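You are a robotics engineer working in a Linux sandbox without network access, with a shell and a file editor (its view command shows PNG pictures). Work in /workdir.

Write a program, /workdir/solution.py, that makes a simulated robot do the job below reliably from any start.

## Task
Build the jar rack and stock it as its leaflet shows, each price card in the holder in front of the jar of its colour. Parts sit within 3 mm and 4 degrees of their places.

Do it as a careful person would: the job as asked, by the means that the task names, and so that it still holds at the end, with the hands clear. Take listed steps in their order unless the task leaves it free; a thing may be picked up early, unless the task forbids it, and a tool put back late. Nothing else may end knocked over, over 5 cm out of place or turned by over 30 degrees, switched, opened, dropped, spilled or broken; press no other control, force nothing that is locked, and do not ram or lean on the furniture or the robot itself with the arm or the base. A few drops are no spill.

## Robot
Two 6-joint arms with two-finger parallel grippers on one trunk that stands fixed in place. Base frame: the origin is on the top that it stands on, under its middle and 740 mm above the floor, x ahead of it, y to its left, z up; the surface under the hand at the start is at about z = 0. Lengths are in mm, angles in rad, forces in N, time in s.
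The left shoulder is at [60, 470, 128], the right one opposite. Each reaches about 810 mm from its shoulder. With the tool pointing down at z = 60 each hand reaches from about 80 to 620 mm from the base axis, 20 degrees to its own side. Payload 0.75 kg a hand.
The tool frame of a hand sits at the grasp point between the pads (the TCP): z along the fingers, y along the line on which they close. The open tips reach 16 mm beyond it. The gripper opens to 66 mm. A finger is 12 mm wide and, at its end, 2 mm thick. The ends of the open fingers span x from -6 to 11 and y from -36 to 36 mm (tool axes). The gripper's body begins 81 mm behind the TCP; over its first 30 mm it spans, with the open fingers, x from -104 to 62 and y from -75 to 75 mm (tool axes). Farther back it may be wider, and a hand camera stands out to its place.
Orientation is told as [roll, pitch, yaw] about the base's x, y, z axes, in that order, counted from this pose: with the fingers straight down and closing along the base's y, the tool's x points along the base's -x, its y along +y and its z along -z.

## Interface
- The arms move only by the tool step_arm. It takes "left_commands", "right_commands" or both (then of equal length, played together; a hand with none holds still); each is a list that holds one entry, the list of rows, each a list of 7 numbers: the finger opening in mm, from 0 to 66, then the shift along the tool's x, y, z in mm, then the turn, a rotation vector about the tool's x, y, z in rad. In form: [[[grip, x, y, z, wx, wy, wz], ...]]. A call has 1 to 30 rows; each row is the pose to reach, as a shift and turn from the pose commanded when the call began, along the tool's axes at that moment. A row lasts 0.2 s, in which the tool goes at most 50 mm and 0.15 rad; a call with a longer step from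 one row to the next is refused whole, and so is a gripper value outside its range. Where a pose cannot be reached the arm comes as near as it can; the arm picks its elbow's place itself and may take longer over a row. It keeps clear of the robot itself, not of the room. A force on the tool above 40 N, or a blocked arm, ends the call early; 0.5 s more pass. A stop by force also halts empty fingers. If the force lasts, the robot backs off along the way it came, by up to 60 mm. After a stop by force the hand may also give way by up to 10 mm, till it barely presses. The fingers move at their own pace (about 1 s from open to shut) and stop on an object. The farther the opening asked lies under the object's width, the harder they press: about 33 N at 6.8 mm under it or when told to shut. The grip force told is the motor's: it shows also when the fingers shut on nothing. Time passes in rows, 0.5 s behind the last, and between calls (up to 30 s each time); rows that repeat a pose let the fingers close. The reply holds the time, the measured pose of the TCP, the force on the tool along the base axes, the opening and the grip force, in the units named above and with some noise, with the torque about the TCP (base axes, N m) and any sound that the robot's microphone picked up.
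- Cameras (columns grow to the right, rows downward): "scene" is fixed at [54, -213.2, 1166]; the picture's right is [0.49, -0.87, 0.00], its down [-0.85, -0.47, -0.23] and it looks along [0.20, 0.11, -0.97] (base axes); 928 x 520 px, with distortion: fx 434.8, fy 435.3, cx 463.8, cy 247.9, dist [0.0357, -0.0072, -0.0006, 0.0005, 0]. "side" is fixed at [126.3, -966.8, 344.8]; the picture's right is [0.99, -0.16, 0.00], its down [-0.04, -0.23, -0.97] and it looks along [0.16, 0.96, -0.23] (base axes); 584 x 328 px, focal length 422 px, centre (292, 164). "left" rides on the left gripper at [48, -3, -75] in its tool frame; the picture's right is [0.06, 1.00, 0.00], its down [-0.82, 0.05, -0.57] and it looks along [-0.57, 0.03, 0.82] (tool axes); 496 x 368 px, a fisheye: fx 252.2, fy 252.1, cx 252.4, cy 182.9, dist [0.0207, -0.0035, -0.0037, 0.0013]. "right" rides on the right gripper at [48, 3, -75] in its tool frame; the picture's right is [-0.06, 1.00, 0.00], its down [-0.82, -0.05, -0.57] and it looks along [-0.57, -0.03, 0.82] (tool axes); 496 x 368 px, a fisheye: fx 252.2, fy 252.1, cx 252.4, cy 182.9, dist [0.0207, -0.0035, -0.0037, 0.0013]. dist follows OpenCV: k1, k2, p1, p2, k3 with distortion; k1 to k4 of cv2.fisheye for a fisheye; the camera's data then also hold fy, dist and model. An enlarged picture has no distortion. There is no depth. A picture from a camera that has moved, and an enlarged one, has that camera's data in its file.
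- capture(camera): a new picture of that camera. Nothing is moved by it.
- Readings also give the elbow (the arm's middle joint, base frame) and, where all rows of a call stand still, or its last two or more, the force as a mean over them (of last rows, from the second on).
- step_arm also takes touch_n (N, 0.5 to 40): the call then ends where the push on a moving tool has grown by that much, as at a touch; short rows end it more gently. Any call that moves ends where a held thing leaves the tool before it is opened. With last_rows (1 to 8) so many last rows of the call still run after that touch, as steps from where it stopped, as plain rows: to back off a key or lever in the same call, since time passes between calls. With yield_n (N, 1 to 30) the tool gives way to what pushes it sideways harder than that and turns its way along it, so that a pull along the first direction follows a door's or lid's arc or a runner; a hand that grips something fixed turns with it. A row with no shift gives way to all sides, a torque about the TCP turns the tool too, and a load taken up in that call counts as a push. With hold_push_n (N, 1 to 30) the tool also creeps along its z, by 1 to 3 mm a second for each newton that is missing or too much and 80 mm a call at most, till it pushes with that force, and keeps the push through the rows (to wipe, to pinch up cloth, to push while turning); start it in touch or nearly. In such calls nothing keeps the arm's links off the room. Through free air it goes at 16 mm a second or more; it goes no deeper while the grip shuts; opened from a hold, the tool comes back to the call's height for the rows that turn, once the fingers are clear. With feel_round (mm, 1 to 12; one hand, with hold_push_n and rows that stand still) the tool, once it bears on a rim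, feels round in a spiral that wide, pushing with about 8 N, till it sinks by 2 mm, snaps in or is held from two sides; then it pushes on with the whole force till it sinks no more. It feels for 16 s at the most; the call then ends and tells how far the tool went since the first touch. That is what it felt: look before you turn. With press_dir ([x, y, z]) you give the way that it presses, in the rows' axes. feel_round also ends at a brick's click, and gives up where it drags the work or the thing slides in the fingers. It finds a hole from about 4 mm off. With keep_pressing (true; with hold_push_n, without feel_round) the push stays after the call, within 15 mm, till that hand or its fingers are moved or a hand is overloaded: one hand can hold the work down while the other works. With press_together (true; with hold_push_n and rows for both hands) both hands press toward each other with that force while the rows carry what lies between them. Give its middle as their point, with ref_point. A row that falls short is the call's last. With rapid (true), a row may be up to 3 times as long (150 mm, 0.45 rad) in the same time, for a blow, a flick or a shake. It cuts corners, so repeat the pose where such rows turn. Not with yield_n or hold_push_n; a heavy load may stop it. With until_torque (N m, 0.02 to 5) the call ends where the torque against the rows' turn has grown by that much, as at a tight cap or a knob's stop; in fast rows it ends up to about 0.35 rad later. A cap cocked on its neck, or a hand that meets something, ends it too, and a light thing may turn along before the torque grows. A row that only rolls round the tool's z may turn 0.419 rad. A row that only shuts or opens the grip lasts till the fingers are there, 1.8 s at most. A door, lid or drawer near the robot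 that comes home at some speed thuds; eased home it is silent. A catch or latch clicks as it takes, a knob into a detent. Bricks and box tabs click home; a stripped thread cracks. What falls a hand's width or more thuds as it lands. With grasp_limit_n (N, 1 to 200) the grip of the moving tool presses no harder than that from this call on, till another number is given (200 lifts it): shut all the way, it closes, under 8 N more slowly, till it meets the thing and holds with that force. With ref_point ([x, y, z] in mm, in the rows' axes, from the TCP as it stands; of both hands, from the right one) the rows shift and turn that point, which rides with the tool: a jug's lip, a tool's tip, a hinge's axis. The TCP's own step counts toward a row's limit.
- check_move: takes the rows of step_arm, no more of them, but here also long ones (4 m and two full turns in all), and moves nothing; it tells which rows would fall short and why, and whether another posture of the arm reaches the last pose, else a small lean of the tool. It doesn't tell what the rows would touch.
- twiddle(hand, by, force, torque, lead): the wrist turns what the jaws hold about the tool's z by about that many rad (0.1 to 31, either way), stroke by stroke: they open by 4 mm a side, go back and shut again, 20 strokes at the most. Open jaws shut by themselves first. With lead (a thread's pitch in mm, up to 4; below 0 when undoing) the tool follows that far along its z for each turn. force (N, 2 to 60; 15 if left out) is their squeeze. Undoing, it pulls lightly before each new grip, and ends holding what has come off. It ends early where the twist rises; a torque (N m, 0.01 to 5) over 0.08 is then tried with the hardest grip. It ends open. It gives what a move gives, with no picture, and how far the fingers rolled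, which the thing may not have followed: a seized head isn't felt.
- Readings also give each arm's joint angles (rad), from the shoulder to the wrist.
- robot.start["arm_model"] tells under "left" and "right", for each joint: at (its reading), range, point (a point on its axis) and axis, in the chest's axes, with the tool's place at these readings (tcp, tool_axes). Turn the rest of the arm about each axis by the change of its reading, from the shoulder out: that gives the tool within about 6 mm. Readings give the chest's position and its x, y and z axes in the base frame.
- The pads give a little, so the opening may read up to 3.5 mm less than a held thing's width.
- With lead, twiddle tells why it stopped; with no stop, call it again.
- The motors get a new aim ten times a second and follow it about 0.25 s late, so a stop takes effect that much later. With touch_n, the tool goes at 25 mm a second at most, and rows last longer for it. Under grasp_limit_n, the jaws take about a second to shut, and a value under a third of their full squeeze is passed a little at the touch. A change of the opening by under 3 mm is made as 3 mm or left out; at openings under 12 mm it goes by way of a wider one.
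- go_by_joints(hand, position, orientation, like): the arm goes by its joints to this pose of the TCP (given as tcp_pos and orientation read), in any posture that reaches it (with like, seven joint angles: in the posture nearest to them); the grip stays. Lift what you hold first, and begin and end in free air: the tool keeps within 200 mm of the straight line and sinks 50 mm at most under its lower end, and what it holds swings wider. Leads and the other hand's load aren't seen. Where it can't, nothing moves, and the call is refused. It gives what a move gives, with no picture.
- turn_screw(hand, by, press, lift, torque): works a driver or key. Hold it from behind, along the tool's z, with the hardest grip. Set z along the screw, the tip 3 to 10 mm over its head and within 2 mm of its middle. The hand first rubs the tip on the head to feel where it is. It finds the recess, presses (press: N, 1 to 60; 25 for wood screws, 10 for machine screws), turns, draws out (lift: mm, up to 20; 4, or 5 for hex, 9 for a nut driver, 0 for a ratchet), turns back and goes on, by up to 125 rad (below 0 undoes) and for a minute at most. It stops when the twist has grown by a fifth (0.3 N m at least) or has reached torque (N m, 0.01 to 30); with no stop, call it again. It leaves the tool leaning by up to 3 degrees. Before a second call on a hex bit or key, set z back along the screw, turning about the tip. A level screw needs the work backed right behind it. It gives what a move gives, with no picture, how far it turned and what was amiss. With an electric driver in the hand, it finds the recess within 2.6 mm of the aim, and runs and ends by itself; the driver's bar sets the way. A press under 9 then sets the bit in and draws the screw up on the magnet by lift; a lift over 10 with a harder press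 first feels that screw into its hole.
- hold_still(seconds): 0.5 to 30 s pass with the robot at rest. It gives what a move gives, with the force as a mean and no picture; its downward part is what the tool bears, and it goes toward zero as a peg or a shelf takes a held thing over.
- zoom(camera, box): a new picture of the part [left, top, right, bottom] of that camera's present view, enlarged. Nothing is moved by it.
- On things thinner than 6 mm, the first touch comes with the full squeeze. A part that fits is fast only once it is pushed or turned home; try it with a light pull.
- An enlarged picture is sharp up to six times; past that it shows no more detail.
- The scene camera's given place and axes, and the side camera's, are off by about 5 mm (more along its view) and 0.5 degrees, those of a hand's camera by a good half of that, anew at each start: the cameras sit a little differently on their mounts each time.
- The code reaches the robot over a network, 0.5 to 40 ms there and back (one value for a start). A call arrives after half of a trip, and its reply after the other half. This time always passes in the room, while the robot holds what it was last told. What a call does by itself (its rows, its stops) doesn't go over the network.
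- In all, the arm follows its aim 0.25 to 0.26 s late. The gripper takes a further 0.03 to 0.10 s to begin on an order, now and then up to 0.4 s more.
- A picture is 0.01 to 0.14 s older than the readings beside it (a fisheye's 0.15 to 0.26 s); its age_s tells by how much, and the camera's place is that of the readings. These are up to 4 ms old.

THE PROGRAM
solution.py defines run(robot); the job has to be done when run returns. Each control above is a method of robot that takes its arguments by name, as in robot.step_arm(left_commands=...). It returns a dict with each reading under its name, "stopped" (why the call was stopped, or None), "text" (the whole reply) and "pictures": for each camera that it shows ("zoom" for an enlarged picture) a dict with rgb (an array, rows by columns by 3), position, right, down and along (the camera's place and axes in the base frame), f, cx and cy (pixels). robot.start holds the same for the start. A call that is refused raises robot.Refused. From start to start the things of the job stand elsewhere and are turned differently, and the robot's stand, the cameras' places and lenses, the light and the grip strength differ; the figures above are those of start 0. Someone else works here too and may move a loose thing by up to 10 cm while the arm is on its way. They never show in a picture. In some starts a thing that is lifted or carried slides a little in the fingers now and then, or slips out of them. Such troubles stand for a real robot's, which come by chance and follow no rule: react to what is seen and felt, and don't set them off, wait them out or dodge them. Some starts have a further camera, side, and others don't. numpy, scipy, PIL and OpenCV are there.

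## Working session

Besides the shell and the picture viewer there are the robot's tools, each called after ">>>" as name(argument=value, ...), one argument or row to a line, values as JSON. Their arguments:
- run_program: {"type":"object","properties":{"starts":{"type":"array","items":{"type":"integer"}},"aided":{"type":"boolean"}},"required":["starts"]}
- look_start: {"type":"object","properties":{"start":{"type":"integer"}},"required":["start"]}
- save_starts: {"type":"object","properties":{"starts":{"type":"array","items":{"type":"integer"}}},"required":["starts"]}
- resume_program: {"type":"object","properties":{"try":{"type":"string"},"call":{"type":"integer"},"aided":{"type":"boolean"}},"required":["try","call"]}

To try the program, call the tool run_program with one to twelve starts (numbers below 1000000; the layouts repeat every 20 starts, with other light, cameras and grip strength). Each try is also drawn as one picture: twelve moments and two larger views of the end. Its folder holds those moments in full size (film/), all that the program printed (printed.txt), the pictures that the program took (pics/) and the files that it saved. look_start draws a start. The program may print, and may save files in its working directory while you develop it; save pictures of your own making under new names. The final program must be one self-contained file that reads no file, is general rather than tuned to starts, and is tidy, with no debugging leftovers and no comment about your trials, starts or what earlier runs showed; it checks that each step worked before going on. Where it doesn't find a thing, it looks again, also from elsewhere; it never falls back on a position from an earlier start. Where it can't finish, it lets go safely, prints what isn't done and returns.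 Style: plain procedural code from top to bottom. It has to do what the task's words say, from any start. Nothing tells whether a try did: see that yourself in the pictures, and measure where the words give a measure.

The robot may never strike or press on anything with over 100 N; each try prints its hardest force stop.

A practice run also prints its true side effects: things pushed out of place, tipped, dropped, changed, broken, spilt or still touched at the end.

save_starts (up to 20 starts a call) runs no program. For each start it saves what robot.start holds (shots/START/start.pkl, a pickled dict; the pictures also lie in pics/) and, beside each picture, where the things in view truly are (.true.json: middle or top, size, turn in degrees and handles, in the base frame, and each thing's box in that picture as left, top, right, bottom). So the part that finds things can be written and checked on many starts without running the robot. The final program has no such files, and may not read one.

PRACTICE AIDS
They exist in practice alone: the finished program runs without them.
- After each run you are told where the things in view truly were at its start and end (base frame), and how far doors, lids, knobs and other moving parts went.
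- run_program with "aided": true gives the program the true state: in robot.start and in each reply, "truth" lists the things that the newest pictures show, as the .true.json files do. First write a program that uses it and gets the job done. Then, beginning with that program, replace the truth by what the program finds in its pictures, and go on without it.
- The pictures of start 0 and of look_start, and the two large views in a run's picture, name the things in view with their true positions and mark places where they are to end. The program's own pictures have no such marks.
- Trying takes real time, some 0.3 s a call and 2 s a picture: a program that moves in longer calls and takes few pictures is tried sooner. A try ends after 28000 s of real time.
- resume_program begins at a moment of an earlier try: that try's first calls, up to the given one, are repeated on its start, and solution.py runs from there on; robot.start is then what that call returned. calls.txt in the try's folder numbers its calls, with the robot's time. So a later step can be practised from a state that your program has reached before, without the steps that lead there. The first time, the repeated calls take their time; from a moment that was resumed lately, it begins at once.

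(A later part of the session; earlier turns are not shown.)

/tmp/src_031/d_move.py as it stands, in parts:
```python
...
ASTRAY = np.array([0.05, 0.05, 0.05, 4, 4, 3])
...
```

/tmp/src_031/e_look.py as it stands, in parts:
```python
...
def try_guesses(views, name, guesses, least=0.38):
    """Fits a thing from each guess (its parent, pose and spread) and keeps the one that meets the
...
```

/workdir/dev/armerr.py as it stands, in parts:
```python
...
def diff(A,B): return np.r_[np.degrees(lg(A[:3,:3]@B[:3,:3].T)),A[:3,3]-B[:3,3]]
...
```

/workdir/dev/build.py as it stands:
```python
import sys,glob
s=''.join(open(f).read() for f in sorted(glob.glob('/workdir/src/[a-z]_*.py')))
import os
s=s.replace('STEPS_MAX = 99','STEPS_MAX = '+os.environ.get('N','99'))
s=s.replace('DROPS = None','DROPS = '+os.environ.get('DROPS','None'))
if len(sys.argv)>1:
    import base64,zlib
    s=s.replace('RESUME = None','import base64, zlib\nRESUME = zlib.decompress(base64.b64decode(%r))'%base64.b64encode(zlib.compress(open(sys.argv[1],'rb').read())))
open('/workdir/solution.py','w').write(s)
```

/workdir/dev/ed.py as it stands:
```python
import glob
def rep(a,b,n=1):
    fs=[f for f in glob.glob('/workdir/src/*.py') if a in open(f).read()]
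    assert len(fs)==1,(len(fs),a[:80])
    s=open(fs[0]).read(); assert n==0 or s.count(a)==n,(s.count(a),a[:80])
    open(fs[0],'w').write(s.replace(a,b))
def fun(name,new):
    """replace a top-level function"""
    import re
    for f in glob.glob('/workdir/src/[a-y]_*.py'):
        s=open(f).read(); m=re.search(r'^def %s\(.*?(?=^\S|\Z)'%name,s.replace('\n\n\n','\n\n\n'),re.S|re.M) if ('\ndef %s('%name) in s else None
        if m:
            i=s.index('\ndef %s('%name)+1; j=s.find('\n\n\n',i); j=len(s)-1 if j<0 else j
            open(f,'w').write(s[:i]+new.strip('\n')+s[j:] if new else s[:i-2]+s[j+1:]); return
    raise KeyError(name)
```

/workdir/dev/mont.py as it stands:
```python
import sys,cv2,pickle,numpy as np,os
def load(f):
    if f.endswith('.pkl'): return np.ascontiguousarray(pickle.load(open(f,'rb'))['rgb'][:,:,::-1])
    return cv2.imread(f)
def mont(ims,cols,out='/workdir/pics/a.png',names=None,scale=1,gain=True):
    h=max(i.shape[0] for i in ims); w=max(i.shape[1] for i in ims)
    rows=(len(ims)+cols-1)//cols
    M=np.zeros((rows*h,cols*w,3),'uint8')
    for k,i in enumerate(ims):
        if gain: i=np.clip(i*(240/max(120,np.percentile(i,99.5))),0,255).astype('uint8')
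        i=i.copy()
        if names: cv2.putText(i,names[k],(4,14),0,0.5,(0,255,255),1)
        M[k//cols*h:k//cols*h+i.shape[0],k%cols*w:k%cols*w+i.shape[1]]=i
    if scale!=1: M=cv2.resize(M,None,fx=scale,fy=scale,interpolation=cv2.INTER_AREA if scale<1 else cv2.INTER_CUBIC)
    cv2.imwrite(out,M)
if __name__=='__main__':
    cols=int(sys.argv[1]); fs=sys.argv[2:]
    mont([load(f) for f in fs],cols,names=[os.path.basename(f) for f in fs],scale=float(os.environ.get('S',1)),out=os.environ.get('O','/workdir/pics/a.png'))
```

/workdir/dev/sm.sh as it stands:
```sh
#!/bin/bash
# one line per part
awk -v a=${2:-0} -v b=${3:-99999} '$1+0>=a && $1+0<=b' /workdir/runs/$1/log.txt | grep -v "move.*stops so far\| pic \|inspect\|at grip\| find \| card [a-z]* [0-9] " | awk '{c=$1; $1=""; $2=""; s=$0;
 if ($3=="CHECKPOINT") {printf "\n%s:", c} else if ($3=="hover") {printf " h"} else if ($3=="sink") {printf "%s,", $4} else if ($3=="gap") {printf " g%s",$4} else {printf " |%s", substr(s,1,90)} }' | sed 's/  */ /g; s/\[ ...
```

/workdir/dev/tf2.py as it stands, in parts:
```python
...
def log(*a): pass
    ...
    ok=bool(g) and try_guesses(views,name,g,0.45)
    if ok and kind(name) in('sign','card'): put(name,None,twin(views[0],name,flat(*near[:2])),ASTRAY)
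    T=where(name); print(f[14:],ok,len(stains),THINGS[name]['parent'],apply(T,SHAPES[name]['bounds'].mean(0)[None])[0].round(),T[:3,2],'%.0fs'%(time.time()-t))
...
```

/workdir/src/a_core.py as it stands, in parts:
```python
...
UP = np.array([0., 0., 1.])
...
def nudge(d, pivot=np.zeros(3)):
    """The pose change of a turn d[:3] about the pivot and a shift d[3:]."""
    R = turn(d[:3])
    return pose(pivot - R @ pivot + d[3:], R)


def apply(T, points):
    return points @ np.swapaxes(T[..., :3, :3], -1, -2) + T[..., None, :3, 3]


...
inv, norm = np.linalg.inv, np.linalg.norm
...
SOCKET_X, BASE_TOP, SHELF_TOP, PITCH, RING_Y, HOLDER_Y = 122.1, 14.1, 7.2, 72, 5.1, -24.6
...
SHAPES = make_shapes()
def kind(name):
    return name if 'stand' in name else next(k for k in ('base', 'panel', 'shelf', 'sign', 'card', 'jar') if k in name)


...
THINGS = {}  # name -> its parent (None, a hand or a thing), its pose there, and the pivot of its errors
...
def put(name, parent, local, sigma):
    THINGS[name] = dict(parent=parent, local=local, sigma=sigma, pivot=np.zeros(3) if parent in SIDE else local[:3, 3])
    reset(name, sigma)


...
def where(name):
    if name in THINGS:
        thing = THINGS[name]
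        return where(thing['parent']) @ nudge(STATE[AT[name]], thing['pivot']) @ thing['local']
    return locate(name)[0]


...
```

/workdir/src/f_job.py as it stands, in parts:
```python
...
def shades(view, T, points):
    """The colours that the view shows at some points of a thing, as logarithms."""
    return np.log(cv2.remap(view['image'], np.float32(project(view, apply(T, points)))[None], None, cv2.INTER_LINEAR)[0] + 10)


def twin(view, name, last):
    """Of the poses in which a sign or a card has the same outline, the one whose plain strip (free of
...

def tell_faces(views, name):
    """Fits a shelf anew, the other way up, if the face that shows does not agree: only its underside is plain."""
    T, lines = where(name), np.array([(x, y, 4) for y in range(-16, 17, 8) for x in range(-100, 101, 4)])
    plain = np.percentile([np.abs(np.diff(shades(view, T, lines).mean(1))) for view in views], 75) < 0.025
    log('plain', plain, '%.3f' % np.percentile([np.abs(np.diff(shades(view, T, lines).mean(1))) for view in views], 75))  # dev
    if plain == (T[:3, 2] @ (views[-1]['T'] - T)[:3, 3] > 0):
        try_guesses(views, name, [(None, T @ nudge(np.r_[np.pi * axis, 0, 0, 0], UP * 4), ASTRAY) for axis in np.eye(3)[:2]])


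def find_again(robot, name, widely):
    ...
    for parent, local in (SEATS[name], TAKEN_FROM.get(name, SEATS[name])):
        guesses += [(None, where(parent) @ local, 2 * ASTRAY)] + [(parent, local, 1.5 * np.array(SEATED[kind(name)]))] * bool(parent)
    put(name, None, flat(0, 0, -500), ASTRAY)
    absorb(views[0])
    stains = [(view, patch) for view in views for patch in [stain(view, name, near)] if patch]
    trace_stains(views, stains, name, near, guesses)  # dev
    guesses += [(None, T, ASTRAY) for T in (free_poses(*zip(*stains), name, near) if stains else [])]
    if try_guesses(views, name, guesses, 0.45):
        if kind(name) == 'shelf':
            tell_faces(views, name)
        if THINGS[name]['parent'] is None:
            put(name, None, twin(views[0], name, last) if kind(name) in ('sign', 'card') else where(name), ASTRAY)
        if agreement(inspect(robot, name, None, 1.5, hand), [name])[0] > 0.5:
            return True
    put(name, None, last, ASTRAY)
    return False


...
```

```bash
cd /workdir && cat > /tmp/x.py <<'E'
from ed import *
fun('tell_faces', '')
fun('twin', '''def twins(views, name, last):
    """Of the poses in which a flat part has the same outline, those that agree with its face: only a
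    shelf's underside is plain, and a sign or a card has a plain strip, free of notches and print."""
    T, bounds = where(name), SHAPES[name]['bounds']
    middle = UP * SHELF_TOP / 2 if kind(name) == 'shelf' else bounds.mean(0)
    poses = [T] + [T @ nudge(np.r_[np.pi * axis, 0, 0, 0], middle) for axis in np.eye(3)]
    if kind(name) == 'shelf':
        lines = np.array([(x, y, 4) for y in range(-16, 17, 8) for x in range(-100, 101, 4)])
        plain = np.percentile([np.abs(np.diff(shades(view, T, lines).mean(1))) for view in views], 75) < 0.025
        log('plain', plain, '%.3f' % np.percentile([np.abs(np.diff(shades(view, T, lines).mean(1))) for view in views], 75))  # dev
        return [T for T in poses if plain != (T[:3, 2] @ (views[-1]['T'] - T)[:3, 3] > 0)]
    xs, zs = (np.r_[-136:-108, 108:136], (48, 51)) if name == 'sign' else (range(-20, 21), (4, 7, 10))
    strip, foot = np.array(list(itertools.product(xs, [0], zs))), bounds * [1, 0, 0]
    costs = [1000 * shades(views[0], T, strip).std(0).mean() + 0.3 * norm(apply(T, foot) - apply(last, foot)) - 30 * T[2, 2] for T in poses]
    return [poses[np.argmin(costs) if kind(name) in ('sign', 'card') else 0]]
''')
rep("""        if kind(name) == 'shelf':
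            tell_faces(views, name)
        if THINGS[name]['parent'] is None:
            put(name, None, twin(views[0], name, last) if kind(name) in ('sign', 'card') else where(name), ASTRAY)
""", """        if THINGS[name]['parent'] is None:
            try_guesses(views, name, [(None, T, ASTRAY) for T in twins(views, name, last)], 0)
""")
E
PYTHONPATH=dev python3 /tmp/x.py && grep -n -B3 -A3 "^def find_again" src/f_job.py && cd dev && sed -i "s/    if ok and kind(name) in('sign','card'): put(name,None,twin(views\[0\],name,flat(\*near\[:2\])),ASTRAY)/    if ok and not THINGS[name]['parent']: try_guesses(views,name,[(None,T,ASTRAY) for T in twins(views,name,flat(*near[:2]))],0)/" tf2.py && OMP_NUM_THREADS=1 python3 tf2.py '031_start45/f0184*' '029_start1/f0214*' '029_start18/f0254*' '029_start2/f0194*' '030_start2/f0180*' '031_start45/f0565*' 2>&1 | cut -c1-200
```

```text
311-    return [poses[np.argmin(costs) if kind(name) in ('sign', 'card') else 0]]
312-
313-
314:def find_again(robot, name, widely):
315-    """Looks for a part that may lie anyhow, with the scene camera and a hand's: round its last place,
316-    or widely wherever its colour shows."""
317-    last, reach = where(name), 80 + np.ptp(SHAPES[name]['bounds'], axis=0).max() / 2
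   0    3 find shelf 1 0.91/192 0.39/109 0.37/75 0.90/219 0.89/223 0.91/189 0.90/195 0.91/246 0.90/221 0.91/216
   0    3 plain False 0.104
   0    4 find shelf 1 0.71/224 0.91/194
031_start45/f0184.pkl True 2 None [227. 405.   9.] [0.01 0.   1.  ] 3s
   0    6 find shelf 2 0.81/191 0.81/171 0.69/181 0.92/208 0.92/177 0.65/193
   0    6 plain False 0.074
   0    6 find shelf 2 0.92/185 0.76/171
029_start1/f0214.pkl True 2 None [351. 299.  10.] [-0.02  0.    1.  ] 3s
   0    9 find shelf 2 0.80/234 0.31/164 0.79/203 0.25/157 0.91/226 0.92/216
   0    9 plain False 0.104
   0   10 find shelf 2 0.92/216 0.81/233
029_start18/f0254.pkl True 2 None [340. -98.  13.] [-0.11  0.07  0.99] 3s
   0   12 find shelf 1 0.94/128 0.53/224 0.52/199 0.78/188 0.94/153 0.78/218
   0   12 plain True 0.008
   0   12 find shelf 1 0.94/167 0.94/129
029_start2/f0194.pkl True 2 None [295. 103.   9.] [-0.02 -0.07 -1.  ] 2s
   0   14 find shelf 1 0.76/218 0.65/246 0.93/172 0.76/232 0.74/197 0.91/196
   0   14 plain True 0.008
   0   15 find shelf 1 0.93/165 0.91/169
030_start2/f0180.pkl True 2 None [301. 105.  10.] [-0.02 -0.07 -1.  ] 3s
   0   17 find red card 0.79/35 0.55/37 0.17/23 0.00/0 0.00/0 0.90/95 0.90/94 0.85/82 0.92/59 0.92/57 0.87/84
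   0   18 find red card 0.90/96
031_start45/f0565.pkl True 2 None [449. -98.  23.] [-0.98 -0.16  0.07] 3s
```

```bash
cd /workdir && DROPS="[(['card','jar'],[4])]" python3 dev/build.py && grep -n "^DROPS" solution.py
```

```text
2067:DROPS = [(['card','jar'],[4])]
```

>>> run_program(
  starts=[1,2,3,5,6,7,8,9,10,11],
  aided=true,
)

```text
start 1: the program ran to its end; ended at 984 s after 683 calls; force stops 0; side effects: none; picture: runs/032_start1/film.png
truly, at the start (base frame, mm): jar rack base middle [257.0, -76.0, 15.0], turned -174.0 degrees; stepped side panel middle [542.0, 226.0, 104.0], turned -120.0 degrees; stepped side panel middle [506.0, 165.0, 104.0], turned -120.0 degrees; jar shelf middle [133.0, 295.0, 9.0], turned 162.0 degrees; jar shelf middle [346.0, 224.0, 9.0], turned -95.0 degrees; rack sign middle [489.0, -82.0, 36.0], turned -103.0 degrees; red sweet jar middle [338.0, -371.0, 30.0], turned -147.0 degrees; red price card middle [462.0, -433.0, 25.0], turned -83.0 degrees; yellow sweet jar middle [152.0, -269.0, 30.0], turned -115.0 degrees; yellow price card middle [504.0, -428.0, 25.0], turned -83.0 degrees; green sweet jar middle [242.0, -255.0, 30.0], turned -108.0 degrees; green price card middle [446.0, -298.0, 25.0], turned -83.0 degrees; purple sweet jar middle [198.0, -459.0, 30.0], turned -178.0 degrees; purple price card middle [496.0, -360.0, 25.0], turned -83.0 degrees; pink sweet jar middle [326.0, -481.0, 30.0], turned -121.0 degrees; pink price card middle [454.0, -365.0, 25.0], turned -83.0 degrees
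truly, at the end (base frame, mm): jar rack base middle [257.0, -76.0, 15.0], turned -174.0 degrees; stepped side panel middle [136.0, -89.0, 108.0], turned -174.0 degrees; stepped side panel middle [378.0, -65.0, 108.0], turned -174.0 degrees; jar shelf middle [252.0, -32.0, 57.0], turned -174.0 degrees; jar shelf middle [258.0, -97.0, 111.0], turned -174.0 degrees; rack sign middle [263.0, -140.0, 197.0], turned -174.0 degrees; red sweet jar middle [338.0, -371.0, 30.0], turned -147.0 degrees; red price card middle [321.0, -1.0, 73.0], turned -174.0 degrees; yellow sweet jar middle [152.0, -269.0, 30.0], turned -115.0 degrees; yellow price card middle [250.0, -8.0, 73.0], turned -174.0 degrees; green sweet jar middle [242.0, -255.0, 30.0], turned -108.0 degrees; green price card middle [178.0, -15.0, 73.0], turned -174.0 degrees; purple sweet jar middle [331.0, -96.0, 140.0], turned -67.0 degrees; purple price card middle [328.0, -67.0, 127.0], turned -174.0 degrees; pink sweet jar middle [398.0, -447.0, 21.0], turned -165.0 degrees; pink price card middle [257.0, -73.0, 127.0], turned -174.0 degrees
Setback: the pink jar is not where it was.
Setback: the pink jar has slipped out of the fingers.
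Setback: the pink jar is not where it was.
Setback: the pink jar is not where it was.
Setback: the pink jar is not where it was.
Setback: the pink jar is not where it was.
Giving up: the pink jar cannot be put in its place. Not in place: pink jar, blue jar, red jar, yellow jar, green jar.

start 2: the program ran to its end; ended at 684 s after 432 calls; force stops 0; side effects: none; picture: runs/032_start2/film.png
truly, at the start (base frame, mm): jar rack base middle [245.0, -20.0, 15.0], turned 157.0 degrees; stepped side panel middle [526.0, 247.0, 104.0], turned -97.0 degrees; stepped side panel middle [517.0, 178.0, 104.0], turned -97.0 degrees; jar shelf middle [326.0, 360.0, 9.0], turned 83.0 degrees; jar shelf middle [581.0, 339.0, 9.0], turned -3.0 degrees; rack sign middle [472.0, -17.0, 36.0], turned -80.0 degrees; red sweet jar middle [320.0, -335.0, 30.0], turned -95.0 degrees; red price card middle [419.0, -382.0, 25.0], turned -100.0 degrees; yellow sweet jar middle [198.0, -248.0, 30.0], turned -125.0 degrees; yellow price card middle [461.0, -389.0, 25.0], turned -100.0 degrees; green sweet jar middle [307.0, -202.0, 30.0], turned -110.0 degrees; green price card middle [442.0, -248.0, 25.0], turned -100.0 degrees; purple sweet jar middle [235.0, -433.0, 30.0], turned -71.0 degrees; purple price card middle [473.0, -322.0, 25.0], turned -100.0 degrees; pink sweet jar middle [312.0, -416.0, 30.0], turned -145.0 degrees; pink price card middle [430.0, -315.0, 25.0], turned -100.0 degrees
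truly, at the end (base frame, mm): jar rack base middle [245.0, -20.0, 15.0], turned 157.0 degrees; stepped side panel middle [132.0, 27.0, 108.0], turned 157.0 degrees; stepped side panel middle [357.0, -67.0, 108.0], turned 157.0 degrees; jar shelf middle [262.0, 19.0, 57.0], turned 157.0 degrees; jar shelf middle [237.0, -40.0, 111.0], turned 157.0 degrees; rack sign middle [221.0, -79.0, 197.0], turned 157.0 degrees; red sweet jar middle [320.0, -335.0, 30.0], turned -95.0 degrees; red price card middle [419.0, -383.0, 25.0], turned -101.0 degrees; yellow sweet jar middle [198.0, -248.0, 30.0], turned -125.0 degrees; yellow price card middle [463.0, -392.0, 25.0], turned -101.0 degrees; green sweet jar middle [307.0, -202.0, 30.0], turned -110.0 degrees; green price card middle [445.0, -250.0, 25.0], turned -101.0 degrees; purple sweet jar middle [235.0, -433.0, 30.0], turned -71.0 degrees; purple price card middle [313.0, -45.0, 127.0], turned 157.0 degrees; pink sweet jar middle [312.0, -416.0, 30.0], turned -145.0 degrees; pink price card middle [247.0, -17.0, 127.0], turned 157.0 degrees
Setback: the shelf 1 is not to be seen in its place.
Setback: the blue card has slipped out of the fingers.
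Setback: the blue card is out of reach.
Setback: the blue card is out of reach.
Setback: the blue card is out of reach.
Setback: the blue card is out of reach.
Setback: the blue card is out of reach.
Giving up: the blue card cannot be put in its place. Not in place: blue card, red card, yellow card, green card, purple jar, pink jar, blue jar, red jar, yellow jar, green jar.

start 3: the program ran to its end; ended at 1828 s after 1131 calls; force stops 0; side effects: none; picture: runs/032_start3/film.png
truly, at the start (base frame, mm): jar rack base middle [238.0, -155.0, 15.0], turned -170.0 degrees; stepped side panel middle [558.0, 171.0, 104.0], turned -81.0 degrees; stepped side panel middle [569.0, 102.0, 104.0], turned -81.0 degrees; jar shelf middle [126.0, 233.0, 9.0], turned 61.0 degrees; jar shelf middle [401.0, 187.0, 9.0], turned -91.0 degrees; rack sign middle [482.0, -115.0, 36.0], turned -96.0 degrees; red sweet jar middle [310.0, -403.0, 30.0], turned -89.0 degrees; red price card middle [404.0, -488.0, 25.0], turned -90.0 degrees; yellow sweet jar middle [176.0, -347.0, 30.0], turned -92.0 degrees; yellow price card middle [447.0, -488.0, 25.0], turned -90.0 degrees; green sweet jar middle [320.0, -334.0, 30.0], turned 94.0 degrees; green price card middle [403.0, -352.0, 25.0], turned -90.0 degrees; purple sweet jar middle [262.0, -528.0, 30.0], turned 34.0 degrees; purple price card middle [446.0, -420.0, 25.0], turned -90.0 degrees; pink sweet jar middle [342.0, -507.0, 30.0], turned -75.0 degrees; pink price card middle [404.0, -420.0, 25.0], turned -90.0 degrees
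truly, at the end (base frame, mm): jar rack base middle [238.0, -156.0, 15.0], turned -170.0 degrees; stepped side panel middle [119.0, -178.0, 108.0], turned -170.0 degrees; stepped side panel middle [358.0, -133.0, 108.0], turned -170.0 degrees; jar shelf middle [243.0, -175.0, 111.0], turned -169.0 degrees; jar shelf middle [231.0, -113.0, 57.0], turned -169.0 degrees; rack sign middle [250.0, -218.0, 197.0], turned -169.0 degrees; red sweet jar middle [303.0, -104.0, 86.0], turned 89.0 degrees; red price card middle [297.0, -76.0, 73.0], turned -169.0 degrees; yellow sweet jar middle [163.0, -361.0, 21.0], turned -57.0 degrees; yellow price card middle [226.0, -89.0, 73.0], turned -170.0 degrees; green sweet jar middle [320.0, -334.0, 30.0], turned 94.0 degrees; green price card middle [156.0, -102.0, 73.0], turned -169.0 degrees; purple sweet jar middle [314.0, -166.0, 140.0], turned 105.0 degrees; purple price card middle [308.0, -138.0, 127.0], turned -170.0 degrees; pink sweet jar middle [244.0, -179.0, 140.0], turned -53.0 degrees; pink price card middle [238.0, -151.0, 127.0], turned -169.0 degrees
Setback: the blue jar is not where it should be in the hand.
The blue jar has slid in the fingers.
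Setback: the yellow jar has slipped out of the fingers.
Setback: the yellow jar is not to be seen.
Setback: the yellow jar is not to be seen.
Setback: the yellow jar is not to be seen.
Setback: the yellow jar is not to be seen.
Setback: the yellow jar is not where it was.
Giving up: the yellow jar cannot be put in its place. Not in place: yellow jar, green jar.

start 5: the program ran to its end; ended at 1594 s after 940 calls; force stops 0; side effects: none; picture: runs/032_start5/film.png
truly, at the start (base frame, mm): jar rack base middle [317.0, -7.0, 15.0], turned 88.0 degrees; stepped side panel middle [530.0, 259.0, 104.0], turned -86.0 degrees; stepped side panel middle [535.0, 190.0, 104.0], turned -86.0 degrees; jar shelf middle [230.0, 402.0, 9.0], turned 77.0 degrees; jar shelf middle [361.0, 338.0, 9.0], turned -93.0 degrees; rack sign middle [454.0, -68.0, 36.0], turned -82.0 degrees; red sweet jar middle [329.0, -304.0, 30.0], turned -105.0 degrees; red price card middle [405.0, -410.0, 25.0], turned -85.0 degrees; yellow sweet jar middle [177.0, -193.0, 30.0], turned -115.0 degrees; yellow price card middle [447.0, -407.0, 25.0], turned -85.0 degrees; green sweet jar middle [250.0, -224.0, 30.0], turned -115.0 degrees; green price card middle [394.0, -274.0, 25.0], turned -85.0 degrees; purple sweet jar middle [134.0, -319.0, 30.0], turned 72.0 degrees; purple price card middle [442.0, -339.0, 25.0], turned -85.0 degrees; pink sweet jar middle [312.0, -391.0, 30.0], turned -111.0 degrees; pink price card middle [399.0, -342.0, 25.0], turned -85.0 degrees
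truly, at the end (base frame, mm): jar rack base middle [317.0, -7.0, 15.0], turned 88.0 degrees; stepped side panel middle [321.0, 115.0, 108.0], turned 88.0 degrees; stepped side panel middle [314.0, -129.0, 108.0], turned 88.0 degrees; jar shelf middle [362.0, -8.0, 57.0], turned 89.0 degrees; jar shelf middle [298.0, -6.0, 111.0], turned 88.0 degrees; rack sign middle [254.0, -5.0, 197.0], turned 88.0 degrees; red sweet jar middle [192.0, -418.0, 21.0], turned 33.0 degrees; red price card middle [385.0, -80.0, 73.0], turned 88.0 degrees; yellow sweet jar middle [177.0, -193.0, 30.0], turned -115.0 degrees; yellow price card middle [386.0, -8.0, 73.0], turned 88.0 degrees; green sweet jar middle [250.0, -224.0, 30.0], turned -115.0 degrees; green price card middle [388.0, 63.0, 73.0], turned 89.0 degrees; purple sweet jar middle [290.0, -78.0, 140.0], turned -50.0 degrees; purple price card middle [320.0, -79.0, 127.0], turned 88.0 degrees; pink sweet jar middle [292.0, -7.0, 140.0], turned 142.0 degrees; pink price card middle [322.0, -7.0, 127.0], turned 88.0 degrees
Setback: the red jar has slipped out of the fingers.
Setback: the red jar is not to be seen.
Setback: the red jar is not to be seen.
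Setback: the red jar is not to be seen.
Setback: the red jar is not to be seen.
Setback: the red jar is not to be seen.
Giving up: the red jar cannot be put in its place. Not in place: red jar, yellow jar, green jar.

start 6: the program ran to its end; ended at 949 s after 637 calls; force stops 0; side effects: none; picture: runs/032_start6/film.png
truly, at the start (base frame, mm): jar rack base middle [194.0, -120.0, 15.0], turned -75.0 degrees; stepped side panel middle [460.0, 202.0, 104.0], turned -62.0 degrees; stepped side panel middle [493.0, 140.0, 104.0], turned -62.0 degrees; jar shelf middle [299.0, 272.0, 9.0], turned -78.0 degrees; jar shelf middle [140.0, 228.0, 9.0], turned -89.0 degrees; rack sign middle [388.0, -160.0, 36.0], turned -84.0 degrees; red sweet jar middle [340.0, -433.0, 30.0], turned -84.0 degrees; red price card middle [451.0, -485.0, 25.0], turned -92.0 degrees; yellow sweet jar middle [250.0, -334.0, 30.0], turned 162.0 degrees; yellow price card middle [494.0, -486.0, 25.0], turned -92.0 degrees; green sweet jar middle [359.0, -363.0, 30.0], turned -84.0 degrees; green price card middle [455.0, -349.0, 25.0], turned -92.0 degrees; purple sweet jar middle [212.0, -536.0, 30.0], turned -92.0 degrees; purple price card middle [496.0, -419.0, 25.0], turned -92.0 degrees; pink sweet jar middle [348.0, -545.0, 30.0], turned -101.0 degrees; pink price card middle [453.0, -417.0, 25.0], turned -92.0 degrees
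truly, at the end (base frame, mm): jar rack base middle [194.0, -120.0, 15.0], turned -75.0 degrees; stepped side panel middle [226.0, -238.0, 108.0], turned -75.0 degrees; stepped side panel middle [163.0, -2.0, 108.0], turned -75.0 degrees; jar shelf middle [214.0, -115.0, 111.0], turned -75.0 degrees; jar shelf middle [152.0, -131.0, 57.0], turned -75.0 degrees; rack sign middle [256.0, -103.0, 197.0], turned -75.0 degrees; red sweet jar middle [340.0, -433.0, 30.0], turned -84.0 degrees; red price card middle [109.0, -68.0, 73.0], turned -75.0 degrees; yellow sweet jar middle [250.0, -334.0, 30.0], turned 162.0 degrees; yellow price card middle [128.0, -137.0, 73.0], turned -75.0 degrees; green sweet jar middle [359.0, -363.0, 30.0], turned -84.0 degrees; green price card middle [147.0, -207.0, 73.0], turned -75.0 degrees; purple sweet jar middle [212.0, -536.0, 30.0], turned -92.0 degrees; purple price card middle [171.0, -53.0, 127.0], turned -75.0 degrees; pink sweet jar middle [348.0, -545.0, 30.0], turned -101.0 degrees; pink price card middle [190.0, -122.0, 127.0], turned -75.0 degrees
The panel 1 has slid in the fingers.
Setback: the blue card is not to be seen in its place.
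Setback: the blue card is not where it was.
Setback: the blue card is not where it was.
Setback: the blue card is not where it was.
Setback: the blue card is not where it was.
Setback: the blue card is not where it was.
Giving up: the blue card cannot be put in its place. Not in place: blue card, purple jar, pink jar, blue jar, red jar, yellow jar, green jar.

start 7: the program ran to its end; ended at 1713 s after 964 calls; force stops 0; side effects: none; picture: runs/032_start7/film.png
truly, at the start (base frame, mm): jar rack base middle [229.0, -33.0, 15.0], turned 112.0 degrees; stepped side panel middle [541.0, 292.0, 104.0], turned -104.0 degrees; stepped side panel middle [524.0, 225.0, 104.0], turned -104.0 degrees; jar shelf middle [255.0, 333.0, 9.0], turned -89.0 degrees; jar shelf middle [351.0, 360.0, 9.0], turned -86.0 degrees; rack sign middle [469.0, -19.0, 36.0], turned -97.0 degrees; red sweet jar middle [340.0, -338.0, 30.0], turned -89.0 degrees; red price card middle [470.0, -366.0, 25.0], turned -68.0 degrees; yellow sweet jar middle [198.0, -239.0, 30.0], turned 88.0 degrees; yellow price card middle [509.0, -350.0, 25.0], turned -68.0 degrees; green sweet jar middle [333.0, -259.0, 30.0], turned -79.0 degrees; green price card middle [418.0, -240.0, 25.0], turned -68.0 degrees; purple sweet jar middle [169.0, -323.0, 30.0], turned 12.0 degrees; purple price card middle [484.0, -287.0, 25.0], turned -68.0 degrees; pink sweet jar middle [253.0, -404.0, 30.0], turned -76.0 degrees; pink price card middle [444.0, -303.0, 25.0], turned -68.0 degrees
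truly, at the end (base frame, mm): jar rack base middle [229.0, -33.0, 15.0], turned 112.0 degrees; stepped side panel middle [184.0, 80.0, 108.0], turned 112.0 degrees; stepped side panel middle [275.0, -146.0, 108.0], turned 112.0 degrees; jar shelf middle [210.0, -40.0, 111.0], turned 112.0 degrees; jar shelf middle [271.0, -17.0, 57.0], turned 112.0 degrees; rack sign middle [171.0, -56.0, 197.0], turned 112.0 degrees; red sweet jar middle [294.0, -85.0, 86.0], turned 24.0 degrees; red price card middle [321.0, -74.0, 73.0], turned 112.0 degrees; yellow sweet jar middle [209.0, -259.0, 21.0], turned 32.0 degrees; yellow price card middle [294.0, -7.0, 73.0], turned 112.0 degrees; green sweet jar middle [333.0, -259.0, 30.0], turned -79.0 degrees; green price card middle [267.0, 60.0, 73.0], turned 112.0 degrees; purple sweet jar middle [233.0, -109.0, 140.0], turned -85.0 degrees; purple price card middle [261.0, -97.0, 127.0], turned 112.0 degrees; pink sweet jar middle [205.0, -43.0, 140.0], turned -113.0 degrees; pink price card middle [233.0, -31.0, 127.0], turned 112.0 degrees
Setback: the yellow jar has slipped out of the fingers.
Setback: the yellow jar is not to be seen.
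Setback: the yellow jar is not to be seen.
Setback: the yellow jar is not where it was.
Setback: the yellow jar is not where it was.
Setback: the yellow jar is not to be seen.
Giving up: the yellow jar cannot be put in its place. Not in place: yellow jar, green jar.

start 8: the program ran to its end; ended at 605 s after 392 calls; force stops 0; side effects: none; picture: runs/032_start8/film.png
truly, at the start (base frame, mm): jar rack base middle [223.0, -2.0, 15.0], turned -168.0 degrees; stepped side panel middle [557.0, 267.0, 104.0], turned -105.0 degrees; stepped side panel middle [539.0, 200.0, 104.0], turned -105.0 degrees; jar shelf middle [216.0, 377.0, 9.0], turned 96.0 degrees; jar shelf middle [363.0, 351.0, 9.0], turned -100.0 degrees; rack sign middle [476.0, -47.0, 36.0], turned -82.0 degrees; red sweet jar middle [338.0, -304.0, 30.0], turned -79.0 degrees; red price card middle [394.0, -373.0, 25.0], turned -89.0 degrees; yellow sweet jar middle [253.0, -160.0, 30.0], turned -68.0 degrees; yellow price card middle [437.0, -373.0, 25.0], turned -89.0 degrees; green sweet jar middle [298.0, -230.0, 30.0], turned -96.0 degrees; green price card middle [393.0, -237.0, 25.0], turned -89.0 degrees; purple sweet jar middle [182.0, -351.0, 30.0], turned 129.0 degrees; purple price card middle [436.0, -305.0, 25.0], turned -89.0 degrees; pink sweet jar middle [291.0, -436.0, 30.0], turned -77.0 degrees; pink price card middle [394.0, -305.0, 25.0], turned -89.0 degrees
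truly, at the end (base frame, mm): jar rack base middle [223.0, -2.0, 15.0], turned -168.0 degrees; stepped side panel middle [103.0, -27.0, 108.0], turned -168.0 degrees; stepped side panel middle [342.0, 23.0, 108.0], turned -168.0 degrees; jar shelf middle [214.0, 41.0, 57.0], turned -168.0 degrees; jar shelf middle [227.0, -22.0, 111.0], turned -168.0 degrees; rack sign middle [235.0, -64.0, 197.0], turned -168.0 degrees; red sweet jar middle [291.0, -303.0, 30.0], turned -79.0 degrees; red price card middle [388.0, -374.0, 25.0], turned -90.0 degrees; yellow sweet jar middle [253.0, -160.0, 30.0], turned -68.0 degrees; yellow price card middle [432.0, -374.0, 25.0], turned -90.0 degrees; green sweet jar middle [298.0, -230.0, 30.0], turned -96.0 degrees; green price card middle [388.0, -238.0, 25.0], turned -90.0 degrees; purple sweet jar middle [182.0, -351.0, 30.0], turned 129.0 degrees; purple price card middle [293.0, 16.0, 127.0], turned -169.0 degrees; pink sweet jar middle [291.0, -436.0, 30.0], turned -77.0 degrees; pink price card middle [317.0, -306.0, 16.0], turned -90.0 degrees
Setback: the right hand was stopped on its way.
Setback: the pink card is not where it should be in the hand.
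Setback: the pink card is not where it should be in the hand.
Setback: the pink card is not where it should be in the hand.
Setback: the pink card is not where it should be in the hand.
Setback: the pink card is not where it should be in the hand.
Giving up: the pink card cannot be put in its place. Not in place: pink card, blue card, red card, yellow card, green card, purple jar, pink jar, blue jar, red jar, yellow jar, green jar.
Setback: the pink card is not where it should be in the hand.
Setback: the pink card is not where it should be in the hand.
Setback: the pink card is not where it should be in the hand.
Setback: the pink card is not where it should be in the hand.
Setback: the pink card is not where it should be in the hand.
Setback: the pink card is not where it should be in the hand.
The hands could not be brought clear: the pink card cannot be put in its place.

start 9: the program ran to its end; ended at 1409 s after 836 calls; force stops 0; side effects: none; picture: runs/032_start9/film.png
truly, at the start (base frame, mm): jar rack base middle [254.0, -64.0, 15.0], turned 129.0 degrees; stepped side panel middle [523.0, 192.0, 104.0], turned -97.0 degrees; stepped side panel middle [514.0, 122.0, 104.0], turned -97.0 degrees; jar shelf middle [197.0, 260.0, 9.0], turned -107.0 degrees; jar shelf middle [337.0, 275.0, 9.0], turned -80.0 degrees; rack sign middle [471.0, -102.0, 36.0], turned -98.0 degrees; red sweet jar middle [345.0, -354.0, 30.0], turned -120.0 degrees; red price card middle [437.0, -435.0, 25.0], turned -95.0 degrees; yellow sweet jar middle [196.0, -282.0, 30.0], turned -91.0 degrees; yellow price card middle [480.0, -439.0, 25.0], turned -95.0 degrees; green sweet jar middle [378.0, -277.0, 30.0], turned -100.0 degrees; green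 price card middle [449.0, -300.0, 25.0], turned -95.0 degrees; purple sweet jar middle [183.0, -398.0, 30.0], turned -78.0 degrees; purple price card middle [486.0, -371.0, 25.0], turned -95.0 degrees; pink sweet jar middle [304.0, -439.0, 30.0], turned -118.0 degrees; pink price card middle [443.0, -368.0, 25.0], turned -95.0 degrees
truly, at the end (base frame, mm): jar rack base middle [254.0, -64.0, 15.0], turned 129.0 degrees; stepped side panel middle [176.0, 31.0, 108.0], turned 129.0 degrees; stepped side panel middle [331.0, -158.0, 108.0], turned 129.0 degrees; jar shelf middle [239.0, -76.0, 111.0], turned 129.0 degrees; jar shelf middle [288.0, -36.0, 57.0], turned 129.0 degrees; rack sign middle [205.0, -104.0, 197.0], turned 129.0 degrees; red sweet jar middle [345.0, -354.0, 30.0], turned -120.0 degrees; red price card middle [352.0, -76.0, 73.0], turned 130.0 degrees; yellow sweet jar middle [196.0, -282.0, 30.0], turned -91.0 degrees; yellow price card middle [306.0, -20.0, 73.0], turned 130.0 degrees; green sweet jar middle [378.0, -277.0, 30.0], turned -100.0 degrees; green price card middle [261.0, 35.0, 73.0], turned 130.0 degrees; purple sweet jar middle [282.0, -136.0, 140.0], turned -39.0 degrees; purple price card middle [304.0, -116.0, 127.0], turned 130.0 degrees; pink sweet jar middle [302.0, -420.0, 21.0], turned 178.0 degrees; pink price card middle [259.0, -61.0, 127.0], turned 129.0 degrees
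The shelf 1 has slid in the fingers.
Setback: the pink jar has slipped out of the fingers.
Setback: the pink jar is not to be seen.
Setback: the pink jar is not to be seen.
Setback: the pink jar is not to be seen.
Setback: the pink jar is not to be seen.
Setback: the pink jar is not to be seen.
Giving up: the pink jar cannot be put in its place. Not in place: pink jar, blue jar, red jar, yellow jar, green jar.

start 10: the program ran to its end; ended at 1074 s after 764 calls; force stops 0; side effects: none; picture: runs/032_start10/film.png
truly, at the start (base frame, mm): jar rack base middle [204.0, -25.0, 15.0], turned 96.0 degrees; stepped side panel middle [502.0, 255.0, 104.0], turned -63.0 degrees; stepped side panel middle [534.0, 192.0, 104.0], turned -63.0 degrees; jar shelf middle [172.0, 292.0, 9.0], turned -101.0 degrees; jar shelf middle [325.0, 352.0, 9.0], turned -71.0 degrees; rack sign middle [420.0, -13.0, 36.0], turned -66.0 degrees; red sweet jar middle [346.0, -294.0, 30.0], turned -90.0 degrees; red price card middle [416.0, -345.0, 25.0], turned -117.0 degrees; yellow sweet jar middle [197.0, -232.0, 30.0], turned -93.0 degrees; yellow price card middle [454.0, -364.0, 25.0], turned -117.0 degrees; green sweet jar middle [311.0, -221.0, 30.0], turned 110.0 degrees; green price card middle [479.0, -224.0, 25.0], turned -117.0 degrees; purple sweet jar middle [104.0, -292.0, 30.0], turned 62.0 degrees; purple price card middle [485.0, -304.0, 25.0], turned -117.0 degrees; pink sweet jar middle [318.0, -425.0, 30.0], turned -100.0 degrees; pink price card middle [447.0, -284.0, 25.0], turned -117.0 degrees
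truly, at the end (base frame, mm): jar rack base middle [204.0, -25.0, 15.0], turned 96.0 degrees; stepped side panel middle [191.0, 96.0, 108.0], turned 96.0 degrees; stepped side panel middle [218.0, -146.0, 108.0], turned 96.0 degrees; jar shelf middle [184.0, -27.0, 111.0], turned 96.0 degrees; jar shelf middle [248.0, -20.0, 57.0], turned 96.0 degrees; rack sign middle [141.0, -32.0, 197.0], turned 96.0 degrees; red sweet jar middle [359.0, -307.0, 21.0], turned -135.0 degrees; red price card middle [280.0, -89.0, 73.0], turned 96.0 degrees; yellow sweet jar middle [197.0, -232.0, 30.0], turned -93.0 degrees; yellow price card middle [272.0, -17.0, 73.0], turned 96.0 degrees; green sweet jar middle [311.0, -221.0, 30.0], turned 110.0 degrees; green price card middle [264.0, 54.0, 73.0], turned 96.0 degrees; purple sweet jar middle [186.0, -99.0, 140.0], turned -67.0 degrees; purple price card middle [216.0, -97.0, 127.0], turned 96.0 degrees; pink sweet jar middle [179.0, -28.0, 140.0], turned -34.0 degrees; pink price card middle [208.0, -24.0, 127.0], turned 96.0 degrees
Setback: the red jar has slipped out of the fingers.
Setback: the red jar is not to be seen.
Setback: the red jar is not where it was.
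Setback: the red jar is not where it was.
Setback: the red jar is not where it was.
Setback: the red jar is not where it was.
Giving up: the red jar cannot be put in its place. Not in place: red jar, yellow jar, green jar.

start 11: the program ran to its end; ended at 793 s after 497 calls; force stops 0; side effects: none; picture: runs/032_start11/film.png
truly, at the start (base frame, mm): jar rack base middle [202.0, -193.0, 15.0], turned 5.0 degrees; stepped side panel middle [517.0, 209.0, 104.0], turned -110.0 degrees; stepped side panel middle [493.0, 143.0, 104.0], turned -110.0 degrees; jar shelf middle [240.0, -1.0, 9.0], turned 7.0 degrees; jar shelf middle [306.0, 224.0, 9.0], turned -87.0 degrees; rack sign middle [537.0, -72.0, 36.0], turned -58.0 degrees; red sweet jar middle [328.0, -405.0, 30.0], turned -85.0 degrees; red price card middle [473.0, -496.0, 25.0], turned -68.0 degrees; yellow sweet jar middle [180.0, -344.0, 30.0], turned -105.0 degrees; yellow price card middle [513.0, -480.0, 25.0], turned -68.0 degrees; green sweet jar middle [405.0, -239.0, 30.0], turned -91.0 degrees; green price card middle [423.0, -369.0, 25.0], turned -68.0 degrees; purple sweet jar middle [225.0, -502.0, 30.0], turned -94.0 degrees; purple price card middle [488.0, -417.0, 25.0], turned -68.0 degrees; pink sweet jar middle [322.0, -529.0, 30.0], turned -103.0 degrees; pink price card middle [448.0, -432.0, 25.0], turned -68.0 degrees
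truly, at the end (base frame, mm): jar rack base middle [202.0, -193.0, 15.0], turned 5.0 degrees; stepped side panel middle [324.0, -182.0, 108.0], turned 5.0 degrees; stepped side panel middle [80.0, -203.0, 108.0], turned 5.0 degrees; jar shelf middle [206.0, -235.0, 57.0], turned 5.0 degrees; jar shelf middle [201.0, -172.0, 111.0], turned 5.0 degrees; rack sign middle [196.0, -129.0, 197.0], turned 5.0 degrees; red sweet jar middle [328.0, -405.0, 30.0], turned -85.0 degrees; red price card middle [472.0, -496.0, 25.0], turned -68.0 degrees; yellow sweet jar middle [180.0, -344.0, 30.0], turned -105.0 degrees; yellow price card middle [514.0, -479.0, 25.0], turned -68.0 degrees; green sweet jar middle [405.0, -239.0, 30.0], turned -91.0 degrees; green price card middle [423.0, -369.0, 25.0], turned -68.0 degrees; purple sweet jar middle [225.0, -502.0, 30.0], turned -94.0 degrees; purple price card middle [131.0, -202.0, 127.0], turned 5.0 degrees; pink sweet jar middle [323.0, -531.0, 30.0], turned -103.0 degrees; pink price card middle [359.0, -469.0, 1.0], turned -68.0 degrees
Setback: the pink card has slipped out of the fingers.
Setback: the fingers shut to 46 mm on the pink card.
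Setback: the fingers shut to 46 mm on the pink card.
Setback: the fingers shut to 49 mm on the pink card.
Setback: the fingers shut to 43 mm on the pink card.
Setback: the fingers shut to 48 mm on the pink card.
Giving up: the pink card cannot be put in its place. Not in place: pink card, blue card, red card, yellow card, green card, purple jar, pink jar, blue jar, red jar, yellow jar, green jar.
```

```bash
cd /workdir && head -1 runs/032_start6/log.txt; bash dev/sm.sh 032_start6 | tail -n +7 | cut -c1-1300; bash dev/sm.sh 032_start2 | grep "shelf 1" | cut -c1-800
```

```text
   0    0 DROPS {'blue jar': 4}
282: | plan purple card 3.10 right [0. 0. 41.] g0.3 h6.2,6.0, | S 0.80 109.20 [0. -0.2 -0.2] [0.4 0.2 0.1]
319: | plan pink card 2.88 right [0. 0. 41.] g0.3 h4.5, | S 0.70 145.40 [1.9 -0.2 0.1] [0.1 -0.1 0.5]
356: | plan blue card 2.69 right [0. 0. 41.] g0.3 h5.6, | S 0.56 120.20 [-0.1 0. -0.1] [-0.3 0.2 0.]
388: | plan red card 0.81 right [0. 0. 41.] g0.3 h3.7, | S 0.87 90.40 [-3.2 0.1 0.1] [-0.1 -0.1 0.1] | plan red card 0.83 right [0. 0. 41.] g0.3 | S 0.91 113.60 [0.3 0.1 -0.3] [-0.1 -0.2 0.1]
439: | plan yellow card 0.83 right [0. 0. 41.] g0.3 h5.0, | S 0.85 67.40 [-3.7 -0.1 -0.] [0.1 -0.1 0.2] | plan yellow card 0.82 right [0. 0. 41.] g0.3 | S 0.82 75.20 [0.2 -0.1 0.] [0. -0.1 0.2]
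488: | plan green card 0.80 right [0. 0. 41.] g0.3 h6.3,6.3, | S 0.67 121.40 [-0.6 -0. -0.2] [0.8 0.3 0.]
526: | S 0.81 134.00 [0. -0. -0.2] [0.2 0.2 0.3]
530: | S 0.80 123.40 [2.2 -0.4 -0.2] [0.2 -0.1 0.3] | plan pink card 5.27 right [0. 0. 45.] g0.3 | S 0.82 119.20 [2.1 -0.2 0.] [0.1 -0. 0.3] | plan pink card 5.25 right [0. 0. 45.] g0.3 | S 0.87 116.80 [0.3 -0.2 -0.1] [0.2 -0.1 0.2]
571: | S 0.35 14.20 [-0. 0. 0.] [-0. 0. -0.] | SETBACK the blue card is not to be seen in its place sits | found blue card True None [204. -185. 110.9] 11.42 | plan blue card inf None None | plan blue card 40.31 right [16.7 -15.5 17.] | SETBACK the blue card is not where it was take | plan blue card inf None None | plan blue card 41.58 right [16.7 -15.5 17.] | SETBACK the blue card is not where it was take | plan blue card inf None None | plan blue card 45.37 right [19.4 -14.8 17.] | SETBACK the blue card is not where it was take | plan blue card inf None None | plan blue card 47.28 right [19.4 -14.8 17.] | SETBACK the blue card is not where it was take | plan blue card inf None None | plan blue card 50.45 right [16.7 -15.5 17.] | SETBACK the blue card is not where it was take | GIVE UP the blue card cannot be put in its place | END robot 800 s, cpu 88 s
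138: | plan shelf 1 0.65 left [0. 0. 19.] g57.2 h9.7,2.8,-2.7, | S 0.31 444.60 [-0. 0. -0.] [0. 0. 0.] | SETBACK the shelf 1 is not to be seen in its place sits | plain False 0.097 | found shelf 1 True None [310.9 -1.2 46.6] 13.38 | plan shelf 1 -1.90 left [0.9 0. 18.9] g57.2 h7.7,1.4,0.9, | S 0.89 430.20 [0.3 0. 0.1] [-0.7 0.6 0.4]
```

```bash
cd /workdir && awk '$1>=571 && $1<=600' runs/032_start6/log.txt | grep -v "stops so far" | sed 's/panel[^ ]* [0-9./]* //g; s/[a-z]*st [0-9./]* //g; s/[a-z]*jar [0-9./]* //g' | cut -c1-230; awk '$1>=380 && $1<=388' runs/032_start6/log.txt | grep " pic " | sed 's/panel[^ ]* [0-9./]* //g; s/[a-z]*st [0-9./]* //g; s/[a-z]*jar [0-9./]* //g' | cut -c1-200
```

```text
 571  796 CHECKPOINT
 572  797    pic 221 right f652 base 0.83/21 shelf2 0.83/149 shelf1 0.65/144 pinkcard 0.93/55 bluecard 0.35/14 yellowcard 0.57/13
 572  797 inspect blue card [0.4, 14.2] [0.9 1.9 1.4]
 572  797 seated blue card 0.35 14.20 [-0.  0.  0.] [-0.  0. -0.]
 572  797 SETBACK the blue card is not to be seen in its place sits
 577  806    pic 222 scene f470 sign 0.00/25 base 0.74/75 shelf2 0.85/64 shelf1 0.52/59 purplecard 0.00/6 pinkcard 0.54/6 bluecard 0.00/6
 578  807    pic 223 scene f1598 sign 0.78/65 base 0.78/230 shelf2 0.70/128 shelf1 0.84/127 purplecard 0.58/14 pinkcard 0.75/14 bluecard 0.45/14 redcard 0.68/14 yellowcard 0.67/14 greencard 0.55/14
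 583  815    pic 224 right f341 sign 0.83/32 base 0.91/60 shelf2 0.71/97 shelf1 0.75/71 yellowcard 0.53/18 greencard 0.55/20
 583  816 find blue card 0.73/36 0.74/36 0.69/38 0.00/0 0.00/0 0.69/43 0.72/49 0.49/34 0.62/38 0.57/48 0.57/59
 583  816 find blue card 0.70/51
 584  818    pic 225 right f645 base 0.91/18 shelf2 0.59/110 shelf1 0.65/125 bluecard 0.85/54 yellowcard 0.82/37 greencard 0.91/39
 585  819    pic 226 scene f2817 sign 0.78/113 base 0.88/170 shelf2 0.77/177 shelf1 0.74/157 purplecard 0.68/21 pinkcard 0.83/28 bluecard 0.49/28 yellowcard 0.73/15 greencard 0.56/26
 585  819 inspect blue card [0.7, 82.4] [1.8 2.  0.8]
 585  819 found blue card True None [ 204.  -185.   110.9] 11.42
 585  819 plan blue card inf None None
 585  820 plan blue card 40.31 right [ 16.7 -15.5  17. ]
 589  825    pic 227 right f470 sign 0.79/42 base 0.88/45 shelf2 0.70/120 shelf1 0.92/51 pinkcard 0.51/36 bluecard 0.14/60 greencard 0.89/43
 590  826    pic 228 scene f2814 sign 0.78/108 base 0.90/160 shelf2 0.78/221 shelf1 0.73/138 purplecard 0.72/25 pinkcard 0.86/28 bluecard 0.50/30 yellowcard 0.73/19 greencard 0.56/20
 590  826 inspect blue card [0.3, 90.0] [1.2 1.3 0.5]
 590  826 SETBACK the blue card is not where it was take
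 594  834    pic 229 scene f470 sign 0.00/25 base 0.75/75 shelf2 0.84/58 shelf1 0.50/59 purplecard 0.00/6 pinkcard 0.39/6 bluecard 0.00/8
 595  835    pic 230 scene f1598 sign 0.78/65 base 0.78/230 shelf2 0.72/123 shelf1 0.85/128 purplecard 0.58/14 pinkcard 0.78/14 bluecard 0.17/15 redcard 0.68/14 yellowcard 0.67/14 greencard 0.55/14
 596  836    pic 231 scene f2814 sign 0.78/109 base 0.89/179 shelf2 0.77/227 shelf1 0.76/166 purplecard 0.72/25 pinkcard 0.82/28 bluecard 0.50/30 yellowcard 0.75/20 greencard 0.58/26
 596  836 plan blue card inf None None
 596  837 plan blue card 41.58 right [ 16.7 -15.5  17. ]
 600  843    pic 232 right f507 sign 0.93/25 base 0.88/48 shelf2 0.60/149 shelf1 0.93/35 pinkcard 0.85/37 bluecard 0.14/68
 385  576    pic 143 left f1169 sign 0.80/83 base 0.19/27 shelf2 0.86/181 shelf1 0.87/65 pinkcard 0.58/64 bluecard 0.59/62
 386  577    pic 144 right f495 base 0.85/36 shelf2 0.80/166 shelf1 0.88/144 pinkcard 0.40/11 bluecard 0.44/40
 387  578    pic 145 scene f2817 sign 0.78/105 base 0.84/171 shelf2 0.70/170 shelf1 0.89/138 purplecard 0.71/24 pinkcard 0.81/28 bluecard 0.72/19
```

```bash
cd /workdir && S=0.8 python3 dev/mont.py 3 runs/032_start6/v143.jpg runs/032_start6/v144.jpg runs/032_start6/v221.jpg runs/032_start6/v224.jpg runs/032_start6/v225.jpg runs/032_start6/v227.jpg runs/032_start6/v226.jpg
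```

```text
(no output)
```

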